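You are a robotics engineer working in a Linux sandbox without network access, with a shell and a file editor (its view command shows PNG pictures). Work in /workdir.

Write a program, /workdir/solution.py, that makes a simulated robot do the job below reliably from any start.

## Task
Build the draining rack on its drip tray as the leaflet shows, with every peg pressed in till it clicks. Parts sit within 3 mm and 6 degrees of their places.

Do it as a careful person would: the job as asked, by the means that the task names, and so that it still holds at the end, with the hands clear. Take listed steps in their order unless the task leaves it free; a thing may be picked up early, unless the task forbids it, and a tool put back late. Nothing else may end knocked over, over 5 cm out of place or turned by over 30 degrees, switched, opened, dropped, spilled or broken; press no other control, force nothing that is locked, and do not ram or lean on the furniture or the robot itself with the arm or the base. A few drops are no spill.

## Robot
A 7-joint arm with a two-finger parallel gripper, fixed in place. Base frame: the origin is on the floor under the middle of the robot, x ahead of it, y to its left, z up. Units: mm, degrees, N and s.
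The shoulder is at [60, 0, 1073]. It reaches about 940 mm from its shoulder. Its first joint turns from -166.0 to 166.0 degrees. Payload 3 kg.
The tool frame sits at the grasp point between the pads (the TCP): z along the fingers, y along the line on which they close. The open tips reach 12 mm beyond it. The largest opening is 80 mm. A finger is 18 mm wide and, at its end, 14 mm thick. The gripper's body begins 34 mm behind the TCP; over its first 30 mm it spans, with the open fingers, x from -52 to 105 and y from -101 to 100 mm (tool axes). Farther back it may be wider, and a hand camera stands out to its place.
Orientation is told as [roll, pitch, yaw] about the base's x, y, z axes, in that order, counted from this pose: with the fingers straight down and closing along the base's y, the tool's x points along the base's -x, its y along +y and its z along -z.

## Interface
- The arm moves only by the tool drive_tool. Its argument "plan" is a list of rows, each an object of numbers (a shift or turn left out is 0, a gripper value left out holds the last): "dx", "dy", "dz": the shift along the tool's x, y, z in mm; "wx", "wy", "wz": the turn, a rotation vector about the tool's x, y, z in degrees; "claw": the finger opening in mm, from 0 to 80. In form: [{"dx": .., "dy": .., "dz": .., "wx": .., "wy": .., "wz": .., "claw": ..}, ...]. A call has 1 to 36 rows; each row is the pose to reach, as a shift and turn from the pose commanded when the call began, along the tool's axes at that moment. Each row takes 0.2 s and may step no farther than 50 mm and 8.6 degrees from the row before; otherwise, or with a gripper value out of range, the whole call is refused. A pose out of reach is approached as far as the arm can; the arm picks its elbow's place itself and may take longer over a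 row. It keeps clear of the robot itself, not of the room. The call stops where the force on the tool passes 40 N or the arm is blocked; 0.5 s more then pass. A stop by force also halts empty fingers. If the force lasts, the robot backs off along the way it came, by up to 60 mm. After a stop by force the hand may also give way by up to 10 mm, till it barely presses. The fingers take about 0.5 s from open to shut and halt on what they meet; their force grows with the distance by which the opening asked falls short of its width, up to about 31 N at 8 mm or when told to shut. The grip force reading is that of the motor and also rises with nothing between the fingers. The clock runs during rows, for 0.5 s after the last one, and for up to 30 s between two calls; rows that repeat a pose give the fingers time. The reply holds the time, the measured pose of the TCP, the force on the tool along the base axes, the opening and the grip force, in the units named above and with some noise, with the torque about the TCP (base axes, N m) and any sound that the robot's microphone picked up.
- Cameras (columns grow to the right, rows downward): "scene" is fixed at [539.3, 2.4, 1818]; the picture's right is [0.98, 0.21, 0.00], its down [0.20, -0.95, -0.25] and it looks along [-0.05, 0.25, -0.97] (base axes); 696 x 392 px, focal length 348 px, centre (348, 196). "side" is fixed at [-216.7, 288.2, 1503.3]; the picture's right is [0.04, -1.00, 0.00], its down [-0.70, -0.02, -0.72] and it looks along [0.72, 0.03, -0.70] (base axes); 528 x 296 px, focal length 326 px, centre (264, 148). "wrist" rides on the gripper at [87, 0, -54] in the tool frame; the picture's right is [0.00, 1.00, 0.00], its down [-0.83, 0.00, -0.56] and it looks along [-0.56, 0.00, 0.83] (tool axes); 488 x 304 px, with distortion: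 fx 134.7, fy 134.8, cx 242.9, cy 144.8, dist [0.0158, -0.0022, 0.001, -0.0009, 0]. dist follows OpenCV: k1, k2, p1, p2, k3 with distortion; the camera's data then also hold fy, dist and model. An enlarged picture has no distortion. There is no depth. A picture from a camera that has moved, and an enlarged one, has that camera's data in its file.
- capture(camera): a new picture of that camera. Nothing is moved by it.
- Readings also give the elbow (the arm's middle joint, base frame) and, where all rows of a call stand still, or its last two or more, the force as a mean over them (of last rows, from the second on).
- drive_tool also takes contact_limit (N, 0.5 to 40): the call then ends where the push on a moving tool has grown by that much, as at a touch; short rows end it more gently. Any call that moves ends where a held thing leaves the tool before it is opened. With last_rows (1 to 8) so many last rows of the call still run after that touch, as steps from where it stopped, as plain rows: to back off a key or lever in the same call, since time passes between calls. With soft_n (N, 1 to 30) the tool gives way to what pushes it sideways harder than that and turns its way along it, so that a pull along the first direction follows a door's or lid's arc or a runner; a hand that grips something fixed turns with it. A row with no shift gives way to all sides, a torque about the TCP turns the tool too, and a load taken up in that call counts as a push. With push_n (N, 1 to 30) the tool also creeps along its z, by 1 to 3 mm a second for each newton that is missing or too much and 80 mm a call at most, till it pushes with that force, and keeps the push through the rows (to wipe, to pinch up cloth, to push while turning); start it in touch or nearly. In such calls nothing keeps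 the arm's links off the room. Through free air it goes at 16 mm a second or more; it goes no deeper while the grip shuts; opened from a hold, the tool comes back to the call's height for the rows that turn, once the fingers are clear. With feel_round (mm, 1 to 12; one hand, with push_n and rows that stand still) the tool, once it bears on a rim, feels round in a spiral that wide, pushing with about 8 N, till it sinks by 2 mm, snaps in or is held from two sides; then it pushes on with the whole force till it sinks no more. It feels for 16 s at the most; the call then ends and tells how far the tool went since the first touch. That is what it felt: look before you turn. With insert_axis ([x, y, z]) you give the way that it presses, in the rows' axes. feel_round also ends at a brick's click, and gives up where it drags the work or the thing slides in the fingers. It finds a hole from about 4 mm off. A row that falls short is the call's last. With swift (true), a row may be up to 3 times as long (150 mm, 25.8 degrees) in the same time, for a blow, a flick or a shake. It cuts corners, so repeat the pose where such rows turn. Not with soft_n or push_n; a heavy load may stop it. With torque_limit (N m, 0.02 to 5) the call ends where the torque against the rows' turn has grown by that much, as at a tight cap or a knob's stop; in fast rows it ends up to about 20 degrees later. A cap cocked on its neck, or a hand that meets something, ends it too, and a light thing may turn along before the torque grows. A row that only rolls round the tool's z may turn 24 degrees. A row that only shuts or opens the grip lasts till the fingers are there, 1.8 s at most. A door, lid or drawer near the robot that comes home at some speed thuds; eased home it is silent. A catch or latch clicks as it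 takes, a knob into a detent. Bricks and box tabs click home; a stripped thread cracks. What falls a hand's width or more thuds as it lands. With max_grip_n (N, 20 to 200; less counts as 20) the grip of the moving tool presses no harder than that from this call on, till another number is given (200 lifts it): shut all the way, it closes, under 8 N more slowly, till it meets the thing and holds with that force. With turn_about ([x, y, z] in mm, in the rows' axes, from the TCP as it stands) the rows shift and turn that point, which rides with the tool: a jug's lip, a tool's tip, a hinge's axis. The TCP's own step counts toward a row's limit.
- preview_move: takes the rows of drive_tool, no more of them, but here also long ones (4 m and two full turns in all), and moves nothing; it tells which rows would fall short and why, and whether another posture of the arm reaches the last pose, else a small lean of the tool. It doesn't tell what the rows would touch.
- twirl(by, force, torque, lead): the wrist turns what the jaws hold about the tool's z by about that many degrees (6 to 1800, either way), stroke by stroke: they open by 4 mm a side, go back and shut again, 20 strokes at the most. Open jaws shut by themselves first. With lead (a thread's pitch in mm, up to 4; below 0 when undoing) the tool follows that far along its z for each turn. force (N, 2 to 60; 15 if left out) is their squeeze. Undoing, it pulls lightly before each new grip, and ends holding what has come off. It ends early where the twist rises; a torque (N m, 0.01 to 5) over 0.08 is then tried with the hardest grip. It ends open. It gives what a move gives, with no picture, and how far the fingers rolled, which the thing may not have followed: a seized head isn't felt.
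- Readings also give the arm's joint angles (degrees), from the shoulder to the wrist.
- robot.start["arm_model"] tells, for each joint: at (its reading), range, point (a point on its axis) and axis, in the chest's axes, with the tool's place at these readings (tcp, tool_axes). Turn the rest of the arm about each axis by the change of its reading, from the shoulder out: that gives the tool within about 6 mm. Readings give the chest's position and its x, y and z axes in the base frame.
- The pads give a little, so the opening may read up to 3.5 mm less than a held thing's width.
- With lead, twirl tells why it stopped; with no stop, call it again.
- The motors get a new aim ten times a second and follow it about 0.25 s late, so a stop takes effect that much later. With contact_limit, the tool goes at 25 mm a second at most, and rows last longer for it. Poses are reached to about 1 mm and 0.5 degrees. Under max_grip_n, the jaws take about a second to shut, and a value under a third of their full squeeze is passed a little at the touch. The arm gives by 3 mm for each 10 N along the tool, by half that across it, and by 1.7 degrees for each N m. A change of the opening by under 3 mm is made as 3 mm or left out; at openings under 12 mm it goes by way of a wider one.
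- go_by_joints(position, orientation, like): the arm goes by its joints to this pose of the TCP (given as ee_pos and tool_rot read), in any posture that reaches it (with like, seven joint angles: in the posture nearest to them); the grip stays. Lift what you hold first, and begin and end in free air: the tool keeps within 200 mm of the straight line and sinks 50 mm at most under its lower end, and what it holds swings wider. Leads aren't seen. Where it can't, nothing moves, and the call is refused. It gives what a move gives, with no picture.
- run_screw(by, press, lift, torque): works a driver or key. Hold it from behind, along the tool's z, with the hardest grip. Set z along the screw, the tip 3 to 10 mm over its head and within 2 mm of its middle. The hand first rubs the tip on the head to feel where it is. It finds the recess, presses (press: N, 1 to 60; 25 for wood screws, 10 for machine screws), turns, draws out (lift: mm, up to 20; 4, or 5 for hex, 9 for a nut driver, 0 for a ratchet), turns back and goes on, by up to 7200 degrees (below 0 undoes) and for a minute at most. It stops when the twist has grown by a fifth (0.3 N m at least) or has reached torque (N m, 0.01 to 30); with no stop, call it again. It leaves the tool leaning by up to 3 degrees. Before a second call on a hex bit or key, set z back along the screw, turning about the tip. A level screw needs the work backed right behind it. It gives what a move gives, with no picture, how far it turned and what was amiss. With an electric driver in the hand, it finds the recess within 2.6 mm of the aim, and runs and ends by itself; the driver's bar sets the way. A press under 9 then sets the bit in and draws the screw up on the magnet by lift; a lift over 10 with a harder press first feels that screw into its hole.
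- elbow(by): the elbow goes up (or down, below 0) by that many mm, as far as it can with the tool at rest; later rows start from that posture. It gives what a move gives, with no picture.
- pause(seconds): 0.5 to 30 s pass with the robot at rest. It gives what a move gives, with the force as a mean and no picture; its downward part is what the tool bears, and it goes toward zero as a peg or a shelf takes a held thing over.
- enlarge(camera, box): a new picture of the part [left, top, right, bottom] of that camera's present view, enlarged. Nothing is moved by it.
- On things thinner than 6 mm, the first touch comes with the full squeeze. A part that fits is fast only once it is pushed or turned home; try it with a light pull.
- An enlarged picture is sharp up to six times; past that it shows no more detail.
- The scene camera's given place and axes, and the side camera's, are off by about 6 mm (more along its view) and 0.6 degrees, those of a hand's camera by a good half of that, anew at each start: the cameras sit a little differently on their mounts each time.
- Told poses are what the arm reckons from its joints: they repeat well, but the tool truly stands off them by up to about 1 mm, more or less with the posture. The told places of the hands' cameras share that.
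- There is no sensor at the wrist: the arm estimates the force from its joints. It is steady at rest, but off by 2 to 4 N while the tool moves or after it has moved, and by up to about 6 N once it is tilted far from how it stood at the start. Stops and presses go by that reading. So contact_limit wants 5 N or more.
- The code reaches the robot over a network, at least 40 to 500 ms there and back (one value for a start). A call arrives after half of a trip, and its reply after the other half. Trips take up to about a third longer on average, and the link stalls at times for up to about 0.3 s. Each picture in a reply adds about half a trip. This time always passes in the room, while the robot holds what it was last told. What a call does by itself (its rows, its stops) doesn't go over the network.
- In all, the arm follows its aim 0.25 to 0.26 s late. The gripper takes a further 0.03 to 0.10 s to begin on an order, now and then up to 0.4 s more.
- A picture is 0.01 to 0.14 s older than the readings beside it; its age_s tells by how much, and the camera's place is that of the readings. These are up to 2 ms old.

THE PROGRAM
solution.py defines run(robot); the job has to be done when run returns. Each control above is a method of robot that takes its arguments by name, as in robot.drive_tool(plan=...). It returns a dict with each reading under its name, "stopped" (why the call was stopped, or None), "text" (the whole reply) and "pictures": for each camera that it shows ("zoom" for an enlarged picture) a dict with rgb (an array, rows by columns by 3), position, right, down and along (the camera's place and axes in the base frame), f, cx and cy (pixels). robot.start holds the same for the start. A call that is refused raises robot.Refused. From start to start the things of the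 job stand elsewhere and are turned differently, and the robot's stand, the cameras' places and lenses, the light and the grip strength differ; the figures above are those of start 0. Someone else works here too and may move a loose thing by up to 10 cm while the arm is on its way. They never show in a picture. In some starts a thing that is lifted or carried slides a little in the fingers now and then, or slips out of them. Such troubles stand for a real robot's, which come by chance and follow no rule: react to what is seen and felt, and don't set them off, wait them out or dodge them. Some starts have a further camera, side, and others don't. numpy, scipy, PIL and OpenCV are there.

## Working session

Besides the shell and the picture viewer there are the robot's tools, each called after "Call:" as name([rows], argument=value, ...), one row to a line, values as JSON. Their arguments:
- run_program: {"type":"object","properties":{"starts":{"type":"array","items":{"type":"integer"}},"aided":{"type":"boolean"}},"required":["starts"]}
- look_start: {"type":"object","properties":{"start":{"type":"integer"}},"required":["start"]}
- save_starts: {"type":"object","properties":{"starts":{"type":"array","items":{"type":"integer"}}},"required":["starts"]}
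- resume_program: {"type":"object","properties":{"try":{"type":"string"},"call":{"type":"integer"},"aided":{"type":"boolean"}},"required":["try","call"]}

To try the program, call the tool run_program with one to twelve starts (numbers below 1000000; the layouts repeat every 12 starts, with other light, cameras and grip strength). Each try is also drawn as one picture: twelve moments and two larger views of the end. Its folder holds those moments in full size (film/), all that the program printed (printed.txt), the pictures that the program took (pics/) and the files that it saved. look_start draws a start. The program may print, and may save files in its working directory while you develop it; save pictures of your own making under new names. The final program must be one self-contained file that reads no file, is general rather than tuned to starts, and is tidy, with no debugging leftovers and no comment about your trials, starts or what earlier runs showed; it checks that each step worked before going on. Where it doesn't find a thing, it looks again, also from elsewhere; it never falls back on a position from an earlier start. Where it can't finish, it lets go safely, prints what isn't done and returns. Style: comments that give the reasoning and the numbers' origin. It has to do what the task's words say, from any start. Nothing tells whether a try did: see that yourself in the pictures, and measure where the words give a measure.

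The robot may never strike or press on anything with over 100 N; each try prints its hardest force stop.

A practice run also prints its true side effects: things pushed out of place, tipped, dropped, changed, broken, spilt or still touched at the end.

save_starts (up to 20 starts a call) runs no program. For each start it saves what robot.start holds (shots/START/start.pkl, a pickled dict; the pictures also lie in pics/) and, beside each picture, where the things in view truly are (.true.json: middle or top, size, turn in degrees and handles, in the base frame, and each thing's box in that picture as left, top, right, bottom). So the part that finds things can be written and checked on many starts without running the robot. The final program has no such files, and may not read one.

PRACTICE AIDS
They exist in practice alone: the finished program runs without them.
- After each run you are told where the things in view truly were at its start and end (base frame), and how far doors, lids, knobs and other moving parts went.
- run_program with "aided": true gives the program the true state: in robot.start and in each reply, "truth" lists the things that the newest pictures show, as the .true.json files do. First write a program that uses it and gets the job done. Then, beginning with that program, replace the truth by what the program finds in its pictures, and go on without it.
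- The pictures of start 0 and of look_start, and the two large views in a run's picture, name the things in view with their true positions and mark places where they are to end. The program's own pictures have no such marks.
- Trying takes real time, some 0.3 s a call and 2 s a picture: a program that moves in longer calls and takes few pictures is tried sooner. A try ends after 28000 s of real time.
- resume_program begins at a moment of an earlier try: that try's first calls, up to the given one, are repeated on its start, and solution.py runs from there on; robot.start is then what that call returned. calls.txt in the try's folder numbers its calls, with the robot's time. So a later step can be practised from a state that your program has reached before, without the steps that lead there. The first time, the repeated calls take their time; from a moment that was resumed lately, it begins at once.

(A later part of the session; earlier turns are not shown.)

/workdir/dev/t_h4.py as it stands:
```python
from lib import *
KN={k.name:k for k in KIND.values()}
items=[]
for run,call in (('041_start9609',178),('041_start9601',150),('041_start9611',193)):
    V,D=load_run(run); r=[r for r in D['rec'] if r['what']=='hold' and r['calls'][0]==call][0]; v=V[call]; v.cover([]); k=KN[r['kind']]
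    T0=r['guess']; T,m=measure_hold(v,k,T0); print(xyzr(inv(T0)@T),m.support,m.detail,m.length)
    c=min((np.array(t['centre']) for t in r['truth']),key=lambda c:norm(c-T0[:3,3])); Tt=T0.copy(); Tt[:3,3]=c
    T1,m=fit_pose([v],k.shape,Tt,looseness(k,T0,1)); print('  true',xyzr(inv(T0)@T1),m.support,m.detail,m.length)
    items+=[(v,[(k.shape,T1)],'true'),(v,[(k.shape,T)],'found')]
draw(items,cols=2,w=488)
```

```bash
cd /workdir/dev; awk '$1>=598 && $1<=640' ../runs/041_start9617/log.txt | grep -E "hold|PLAN|TROUBLE|see" | cut -c1-190; sed -i "s/for run,call in .*/for run,call in [(a.split(':')[0],int(a.split(':')[1])) for a in sys.argv[1:]]:/" t_h4.py; python3 t_h4.py 041_start9617:616
```

```text
601   905   see divider True [435.3 -47.8  12.4] up[0.7, 0.7, -0.1] s0.92 d0.88 n493 c0.88 ERR[ 0.4 -1.6  0.3] tilt 96/95 yaw -6.9/-7 v053_divider
602   905 PLAN divider lean 21>75 grip [ 0. -0. 47.] open 38 VIA [ 420. -110.   47.] up[0.0, 0.0, 1.0]
616   940   hold d [-15.5   0.1   9.1] [0.  1.1 0. ] s1.00 d1.00 fits21 n 27 w 12.4 ERR[  1.5   1.1 -17. ] tilt 1/4 yaw 44.9/-42 EXP[-1.9 -2.3  0.3] tilt 0/4 yaw 44.9/-42 v054_hold
627   962   see divider True [ 420.8 -110.2   47. ] up[0.0, -0.0, 1.0] s0.87 d0.88 n389 c0.86 ERR[ 0.1 -1.5 -0.1] tilt 0/0 yaw -41.7/-42 v055_divider
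628   962 PLAN divider lean 0>0 grip [-0. -0. 47.] open 38 FINAL [173.7  45.2  58. ] up[0.0, 0.0, 1.0]
640   981   hold d [-0.2 -0.4  0.2] [-0.2 -0.1 -0. ] s0.92 d0.90 fits1 n 128 w 12.8 ERR[ 1.3 -0.7 -0.9] tilt 0/1 yaw 0.2/0 EXP[ 1.  -0.5 -0.7] tilt 0/1 yaw 0.2/0 v056_hold
[  3.39   3.08 -17.21   0.63  -0.69   0.08] 0.7262792 0.7001398082826105 67
  true [ 3.12  2.49 -0.3   0.3  -0.84 -0.01] 0.5737428 0.5574626317415392 65
```

View /workdir/dev/a.png

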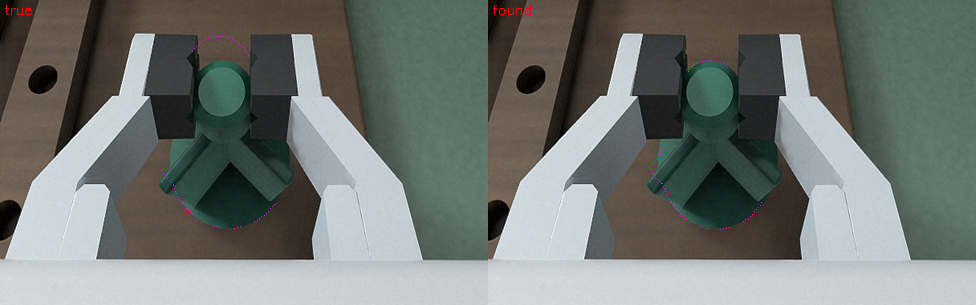

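```bash
cd /workdir; cat dev/build.sh; wc -l src/*.py dev/tail.py
```

```text
#!/bin/sh
# build.sh [final]
cd /workdir; cat src/p[0-9]_*.py > solution.py; [ "$1" = final ] || cat dev/tail.py >> solution.py; python3 -m py_compile solution.py && wc -l solution.py
   355 src/p1_geometry.py
   183 src/p2_arm.py
   272 src/p3_plan.py
   586 src/p4_vision.py
   725 src/p5_job.py
   147 dev/tail.py
  2268 total
```

```bash
cd /workdir; cat src/p1_geometry.py
```

```text
"""Builds the draining rack on its drip tray, in the order of the leaflet.

The tray is found in the scene camera; everything else is measured with the wrist camera, by fitting
the outlines of models to enlarged pictures. Each part is looked at afresh before it is taken, and again
in the fingers before it goes in. A peg is in when it is heard to click, any other part when it is seen
in its place. A part that can't be taken in a way that also seats it (it lies on its side, or is far
off) is first put down in a better pose; what keeps the hand from a part is put aside, and back later.

Units are mm, degrees and N. Poses are 4 x 4 matrices in the base frame unless said otherwise.
"""
import itertools
from collections import Counter
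from contextlib import suppress
from dataclasses import dataclass
from functools import cached_property

import cv2
import numpy as np
from scipy.linalg import block_diag
from scipy.ndimage import gaussian_filter1d
from scipy.spatial import ConvexHull
from scipy.spatial.transform import Rotation

inv = np.linalg.inv
norm = np.linalg.norm
X, Y, Z = np.eye(3)


class Trouble(Exception):
    """A step went wrong, but may be tried again."""

    gravity = 1  # how many of a part's ten tries it uses up


class Lost(Trouble):
    """A search all over the bench was in vain."""

    gravity = 3


# ---------------------------------------------------------------------------------------------- poses

def pose(shift=(0, 0, 0), turn=(0, 0, 0)):
    """The pose, or stack of poses, with this shift and this rotation vector."""
    shift, turn = np.broadcast_arrays(np.asarray(shift, float), np.asarray(turn, float))
    T = np.zeros(shift.shape[:-1] + (4, 4))
    rotation = Rotation.from_rotvec(np.radians(turn).reshape(-1, 3)).as_matrix()
    T[..., :3, :3] = rotation.reshape(shift.shape[:-1] + (3, 3))
    T[..., :3, 3] = shift
    T[..., 3, 3] = 1
    return T


def frame(axes, origin):
    """The pose with these x, y and z axes."""
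    T = pose(origin)
    T[:3, :3] = np.transpose(axes)
    return T


def about(axis, angles):
    return pose(turn=np.multiply.outer(angles, axis))


def turn_of(T):
    return Rotation.from_matrix(T[..., :3, :3]).as_rotvec(degrees=True)


def apply(T, points):
    return points @ np.swapaxes(T[..., :3, :3], -1, -2) + T[..., None, :3, 3]


def raised(T, height):
    return pose(np.multiply.outer(height, Z)) @ T


def nudged(T, step):
    """T shifted by step[:3] and turned about its own origin by step[3:], both in the outer axes."""
    moved = pose(turn=step[..., 3:]) @ T
    moved[..., :3, 3] = T[..., :3, 3] + step[..., :3]
    return moved


def angle(a, b):
    """The angle between unit vectors."""
    return np.degrees(np.arccos(np.clip(np.sum(a * b, -1), -1, 1)))


def swing(a, b):
    """The smallest rotation vector that takes the unit vector a to b."""
    axis = np.cross(a, b)
    return axis / (norm(axis, axis=-1, keepdims=True) + 1e-12) * angle(a, b)[..., None]


DOWN = about(Y, 180)  # the tool at roll, pitch and yaw 0


# --------------------------------------------------------------------------------------------- shapes

def prism(profile, half_width):
    return np.array([(x, y, z) for x, z in profile for y in (-half_width, half_width)], float)


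def block(xs, ys, zs):
    return np.array(list(itertools.product(xs, ys, zs)), float)


def lathe(profile, x=0, y=0):
    """A round body from (radius, height) pairs; with 36 sides it is true to 0.4 % of the radius."""
    a = np.radians(np.arange(0, 360, 10))
    return np.vstack([np.c_[x + r * np.cos(a), y + r * np.sin(a), np.full(len(a), z)] for r, z in profile])


class Shape:
    """A body of convex pieces with their colours. Marks are flat outlines on it: (corners, facing, colour)."""

    def __init__(self, pieces, colours=None, marks=()):
        self.pieces, self.marks = pieces, marks
        self.colours = colours if isinstance(colours, list) else [colours] * len(pieces)
        self.planes = [np.unique(ConvexHull(p).equations.round(6), axis=0) for p in pieces]
        self.skins = {}

    def lowest(self, T):
        return apply(T, np.vstack(self.pieces))[..., 2].min(-1)

    def distance(self, points):
        """About how far the points are outside the body (inside: below 0)."""
        return np.min([(points @ p[:, :3].T + p[:, 3]).max(-1) for p in self.planes], axis=0)

    def skin(self, step):
        """Points all over the surface, about a step apart."""
        if step not in self.skins:
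            points = []
            for piece, planes in zip(self.pieces, self.planes):
                ticks = [np.linspace(a, b, int(np.ceil((b - a) / step)) + 1)
                         for a, b in zip(piece.min(0), piece.max(0))]
                grid = np.stack(np.meshgrid(*ticks), -1).reshape(-1, 3)
                gaps = grid @ planes[:, :3].T + planes[:, 3]
                gap, normal = gaps.max(1), planes[gaps.argmax(1), :3]
                points.append((grid - gap[:, None] * normal)[abs(gap) < 0.6 * step])
            points = np.vstack(points)
            self.skins[step] = points[abs(self.distance(points)) < 0.3]
        return self.skins[step]


# All sizes below were measured by fitting these models to close pictures from many sides.

def notched_bar(half_length, notch, side):
    """The pieces of a 20 x 26 bar with two notches, 21.4 wide and 7 deep, above (side 1) or below."""
    a, b, end = notch - 10.7, notch + 10.7, half_length
    outer = [(b, 6), (b, 11), (b + 2, 13), (end, 13), (end, 6)]
    middle = [(-a, 6), (-a, 11), (2 - a, 13), (a - 2, 13), (a, 11), (a, 6)]
    pieces = [block((-end, end), (-10, 10), (-13, 6)), prism(middle, 10),
              prism(outer, 10), prism(outer, 10) * (-1, 1, 1)]
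    return [piece * (1, 1, side) for piece in pieces]


def bar_creases(half_length, notch, side):
    """The outlines of such a bar's flat face and of the three lands opposite, and its long side edges."""
    lands = [(-half_length, -notch - 12.7), (12.7 - notch, notch - 12.7), (notch + 12.7, half_length)]
    faces = [(xs, side) for xs in lands] + [((-half_length, half_length), -side)]
    return ([(block(xs, (-10, 10), (13 * up,)), up * Z, None) for xs, up in faces]
            + [(block(xs, (10 * y,), (13 * up,)), y * Y, None) for xs, up in faces for y in (-1, 1)])


SEAT_U, NOTCH_V, HOLES, PEG_IN_RAIL = 92, 42.5, (-63, -21, 21, 63), 38
RING, SOCKETS, DIVIDER_IN_POT = (173, 45), ((150, -55), (198, -55)), pose(13 * Z)

# Parts have their origin in their middle and z up as they stand in the rack.
BEARER_SHAPE = Shape(notched_bar(80, NOTCH_V, 1), "red wood", bar_creases(80, NOTCH_V, 1))
RAIL_SHAPE = Shape(notched_bar(112, SEAT_U, -1), "pale wood",
                   bar_creases(112, SEAT_U, -1) + [(lathe([(6.3, 13)], x), Z, None) for x in HOLES])
# A peg only clicks with its foot down. The foot has a sharp chamfer; a plate peg's top is rounded.
FOOT = [(4.3, -40), (6, -37.7)]
PEG_SHAPE = Shape([lathe(FOOT + [(6, 37.6), (5.5, 39.1), (4, 40)])], "pale wood",
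                  [(lathe([(4.5, 40 * end)]), end * Z, None) for end in (1, -1)])
TALL_PEG_SHAPE = Shape([lathe([(r, z - 25) for r, z in FOOT] + [(6, 40)]),
                        lathe([(6, 40), (8.5, 44), (8.5, 58), (5.8, 65)])],
                       ["pale wood", "green"], [(lathe([(5.8, 65)]), Z, None)])
# The pot's wall mirrors what is round it; only its mouth has a colour of its own.
POT_BODY = Shape([lathe([(27.5, -45), (27.5, 45)])], None,
                 [(lathe([(27.5, 45 * end)]), end * Z, None) for end in (1, -1)])
POT_SHAPE = Shape(POT_BODY.pieces, None, POT_BODY.marks + [(lathe([(25, 45)]), Z, "dark")])
POT_MOUTH = Shape([lathe([(23, 43), (23, 45)])], "dark")
DIVIDER_SHAPE = Shape([lathe([(24, -54), (24, -49)]),
                       block((-22, 22), (-1.5, 1.5), (-49, 30)), block((-1.5, 1.5), (-22, 22), (-49, 30)),
                       lathe([(7, 30), (7, 51.6), (4.6, 54)])], "green")
# In the pot all mirrors green, so there only its knob and the tops of its fins are looked for, by brightness.
DIVIDER_TOP = Shape(DIVIDER_SHAPE.pieces[-1:], None,
                    [(apply(about(Z, yaw), block((9, 22), (-1.5, 1.5), (30,))), Z, None) for yaw in range(0, 360, 90)])


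def tray_fittings():
    """The green brackets, ring and sockets on the tray."""
    def stop(gap, u, v, yaw):
        profile = [(gap, 0), (gap + 5, 0), (gap + 5, 10), (gap + 2, 10), (gap, 7)]
        return apply(pose((u, v, 0), yaw * Z), prism(profile, 7))

    pieces = [lathe([(32, 0), (32, 11.7)], *RING)]
    pieces += [lathe([(11, 0), (11, 18), (10, 19)], *socket) for socket in SOCKETS]
    for u, side in itertools.product((-SEAT_U, SEAT_U), (-1, 1)):
        pieces += [stop(10.65, u, 68 * side, 0), stop(10.65, u, 68 * side, 180), stop(80.7, u, 0, 90 * side)]
    return Shape(pieces, "green")


# The tray's frame: the origin on its floor under the rack's middle, u (x) toward the ring's end and
# v (y) toward the ring's side. The tray stands loose on the board that bears the peg holder, on a table.
# Areas are (u range, v range).
FITTINGS = tray_fittings()
TRAY_AREA, RIM_Z = ((-115, 225), (-100, 100)), 7.5
BOARD_AREA, BOARD_Z = ((-375, 485), (-185, 149)), -7
TABLE_AREA, TABLE_Z = ((-565, 680), (-220, 300)), -22  # as far as a part may lie on it
ELBOW_ROOM = 690  # along u, either way: to the wall at one end, and the crockery on the next table at the other
HOLDER_U, HOLDER_PLATE_V, HOLDER_TALL_V = (280, 330), (-125, -70, -15, 40), 95
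HOLDER = Shape([block((u - 14, u + 14), (-146, 116), (BOARD_Z, BOARD_Z + 16)) for u in HOLDER_U])

# The gripper in the tool frame: body, box on its back, camera, camera stalk and flange.
HAND = Shape([block((-22, 22), (-101, 101), (-100, -34)), block((-52, -20), (-20, 20), (-90, -35)),
              block((68, 108), (-18, 18), (-80, -35)),
              prism([(68, -60), (100, -80), (48, -150), (20, -130)], 12), lathe([(48, -160), (48, -100)])])
FINGER = Shape([block((-9, 9), (0, 14), (-8, 12)),
                np.vstack([block((-9, 9), (7, 14), (-8,)), block((-10, 10), (7, 26), (-20, -36))])])
FINGER_TIP = block((-9, 0, 9), range(0, 15, 2), (12,))


def both_fingers(points, opening):
    """Points of one finger, given from its pad's face, on both fingers at this opening (or openings)."""
    one = points + np.multiply.outer(opening, Y / 2)[..., None, :]
    return np.concatenate([one, one * (1, -1, 1)], -2)


# ---------------------------------------------------------------------------------------- kinds of parts

def spread(points, count):
    """So many of the points, each as far as can be from the ones before."""
    chosen, gaps = [], norm(points - points.mean(0), axis=1)
    for _ in range(count):
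        chosen.append(points[gaps.argmax()])
        gaps = np.minimum(gaps, norm(points - chosen[-1], axis=1))
    return np.array(chosen)


@dataclass(eq=False)
class Kind:
    name: str
    shape: Shape
    symmetries: np.ndarray  # turns that leave the part the same
    rests: list             # (turn from upright, cost of putting it down so or None) for each way it can lie
    holds: list             # (tool in the part's frame, width between the pads, cost)
    entry: float            # how far below the mouth of its seat it ends
    clicks: bool = False
    is_round: bool = False
    telltale: Shape = None  # what to search for by colour, if not the whole shape

    def on_rim(self, tools):
        """Which of these holds keep the finger tips short of a round part's axis."""
        return self.is_round & (norm(tools[..., :2, 3], axis=-1) > 12)

    def is_at(self, T, target):
        """Whether a part at T is within the task's 3 mm and 6 degrees of the target, with a degree to spare."""
        turns = norm(turn_of(inv(target) @ T @ self.symmetries), axis=1)
        turn = angle(T[:3, 2], target[:3, 2]) if self.is_round else turns.min()
        return norm((T - target)[:3, 3]) < 3 and turn < 5

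    def foot(self, T):
        """The middle of the lower end, with the part at T."""
        return T[:3, 3] + T[:3, 2] * self.shape.lowest(UPRIGHT)

    @cached_property
    def probes(self):
        """For each colour: points where the part shows it, and points 8 mm off the part, where it doesn't."""
        shape, rng, probes = self.telltale or self.shape, np.random.default_rng(0), []
        for colour in dict.fromkeys(shape.colours):
            on = Shape([p for p, c in zip(shape.pieces, shape.colours) if c == colour]).skin(2)
            off = on + rng.normal(0, 7, on.shape)
            off = off[abs(shape.distance(off) - 8) < 2]
            probes.append((colour, spread(on, 40), spread(off, 40)))
        return probes

    @cached_property
    def grips(self):
        """Holds that keep the part off the hand: poses (hold, symmetry, 4, 4), widths and costs."""
        tools, widths, costs = (np.array(column) for column in zip(*self.holds))
        skin = self.shape.skin(4)
        skin = skin[::max(1, len(skin) // 600)]
        fits = np.array([HAND.distance(apply(inv(tool), skin)).min() > 3 for tool in tools])
        return self.symmetries @ tools[fits, None], widths[fits], costs[fits]


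MOST_SLIDE = 27  # a part that slides any farther in the fingers is out of them


def bar_holds(along):
    """Across either pair of faces, from any side, at several places, leans and depths."""
    holds = []
    for roll, x, sink, lean, flip in itertools.product(
            (0, 90, 180), along, (10, 5, 0, -3, -8), (-60, -45, -30, -15, 0, 15, 30, 45, 60), (0, 180)):
        height, width = (20, 26) if roll == 90 else (26, 20)
        if sink < 0 and (lean or abs(x) > 20):
            continue  # the very tips of the pads hold a bar only near its middle
        tool = about(X, roll) @ pose((x, 0, height / 2 - sink), lean * Y) @ about(Z, flip) @ DOWN
        holds.append((tool, width, abs(x) / 40 + {10: 0, 5: 0.4, 0: 0.9, -3: 1.4, -8: 6}[sink]))
    return holds


def round_holds(width, heights, spins=(0,), short=0, leans=(*range(0, 60, 10), *range(60, 181, 15))):
    """Across a round part, at (height, cost) pairs along it, at leans from its axis, so far short of that axis."""
    return [(about(Z, spin) @ pose((side * short, 0, z), side * lean * Y) @ DOWN, width, cost)
            for (z, cost), spin, lean, side in itertools.product(heights, spins, leans, (1, -1))
            if side == 1 or lean % 180]


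def tip_holds(width, heights, axis_height, leans=(60, 75, 90, 105, 120)):
    """For a thin part that lies on the bench: the finger tips, 18 wide and 12 long, stay 0.7 above that."""
    return [hold for lean in leans for hold in round_holds(
        width, heights, leans=[lean], short=np.dot((9, 12), abs(about(Z, lean)[:2, 0])) + 0.7 - axis_height)]


def pegged_rail(count):
    """A rail with its first pegs in. They keep the hand off its middle, but then one of them is a handle."""
    pegs = [pose((x, 0, PEG_IN_RAIL)) for x in HOLES[:count]]
    shape = Shape(RAIL_SHAPE.pieces + [apply(T, PEG_SHAPE.pieces[0].clip((-6, -6, -25), None)) for T in pegs],
                  "pale wood", RAIL_SHAPE.marks[:len(RAIL_SHAPE.marks) - len(HOLES)])
    handles = round_holds(12, [(16, 0.5)], spins=(0, 180), leans=(0, 15, 30, 45))
    return Kind("rail", shape, pose()[None], [(UPRIGHT, 0), (about(X, 90), 3), (about(X, -90), 3)],
                RAIL.holds + [(T @ tool, width, cost) for T in pegs[1:3] for tool, width, cost in handles], RAIL.entry)


ANY_TURN, QUARTER_TURNS, HALF_TURNS = (about(Z, np.arange(0, 360, step)) for step in (15, 90, 180))
UPRIGHT, LYING, UPSIDE_DOWN = pose(), about(Y, 90), about(X, 180)
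BAR_RESTS = [(UPRIGHT, 0), (about(X, 90), 0), (UPSIDE_DOWN, 1), (about(Y, 90), 1)]

BEARER = Kind("bearer", BEARER_SHAPE, HALF_TURNS, BAR_RESTS, bar_holds((-65, -20, 0, 20, 65)), 10)
RAIL = Kind("rail", RAIL_SHAPE, HALF_TURNS, BAR_RESTS, bar_holds((-72, -42, -20, 0, 20, 42, 72)), 14)
RAILS = [RAIL] + [pegged_rail(count) for count in (1, 2, 3, 4)]
# Deep holds cost least: they keep a part that slides a little. A peg that lies along the tray's low rim
# can just be pinched with one finger resting on that rim.
PEG = Kind("plate peg", PEG_SHAPE, ANY_TURN, [(UPRIGHT, 3), (LYING, 0), (UPSIDE_DOWN, 4)],
           round_holds(12, [(12, 0), (20, 1), (30, 2), (0, 2), (-20, 2)])
           + tip_holds(12, [(z, 3) for z in (30, 15, 0, -15, -30)], 6)
           + tip_holds(12, [(z, 6) for z in (25, 12, 0, -12, -25)], 6 - RIM_Z, leans=[90]),
           15, clicks=True, is_round=True)
TALL_PEG = Kind("tall peg", TALL_PEG_SHAPE, ANY_TURN, [(UPRIGHT, 3), (about(Y, 88.8), 0)],
                round_holds(17, [(46, 0), (52, 0.5)]) + round_holds(12, [(20, 1)])
                + tip_holds(17, [(50, 2)], 8.5) + tip_holds(12, [(15, 3), (-20, 3), (-50, 5)], 7),
                19, clicks=True, is_round=True)
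POT = Kind("pot", POT_SHAPE, ANY_TURN, [(UPRIGHT, 0), (LYING, 2), (UPSIDE_DOWN, None)],
           round_holds(55, [(20, 0), (28, 0.3), (36, 0.7), (0, 1), (-30, 2)]) + round_holds(55, [(36, 1.5)], short=5)
           + round_holds(55, [(36, 1), (39, 2)], short=3, leans=(35, 45, 55)), 12, is_round=True, telltale=POT_MOUTH)
# A lying divider rests on its disc and on two fins, with the knob 5.5 degrees down. It is taken by its knob,
# or by its disc where the knob is hemmed in.
DIVIDER = Kind("divider", DIVIDER_SHAPE, QUARTER_TURNS,
               [(UPRIGHT, 0), (about(Y, 95.5) @ about(Z, 45), 0)],
               round_holds(14, [(47, 0)], range(0, 90, 15))
               + round_holds(48, [(-51.5, 4)], (30, 45, 60), leans=range(60, 121, 15)), 86)
```

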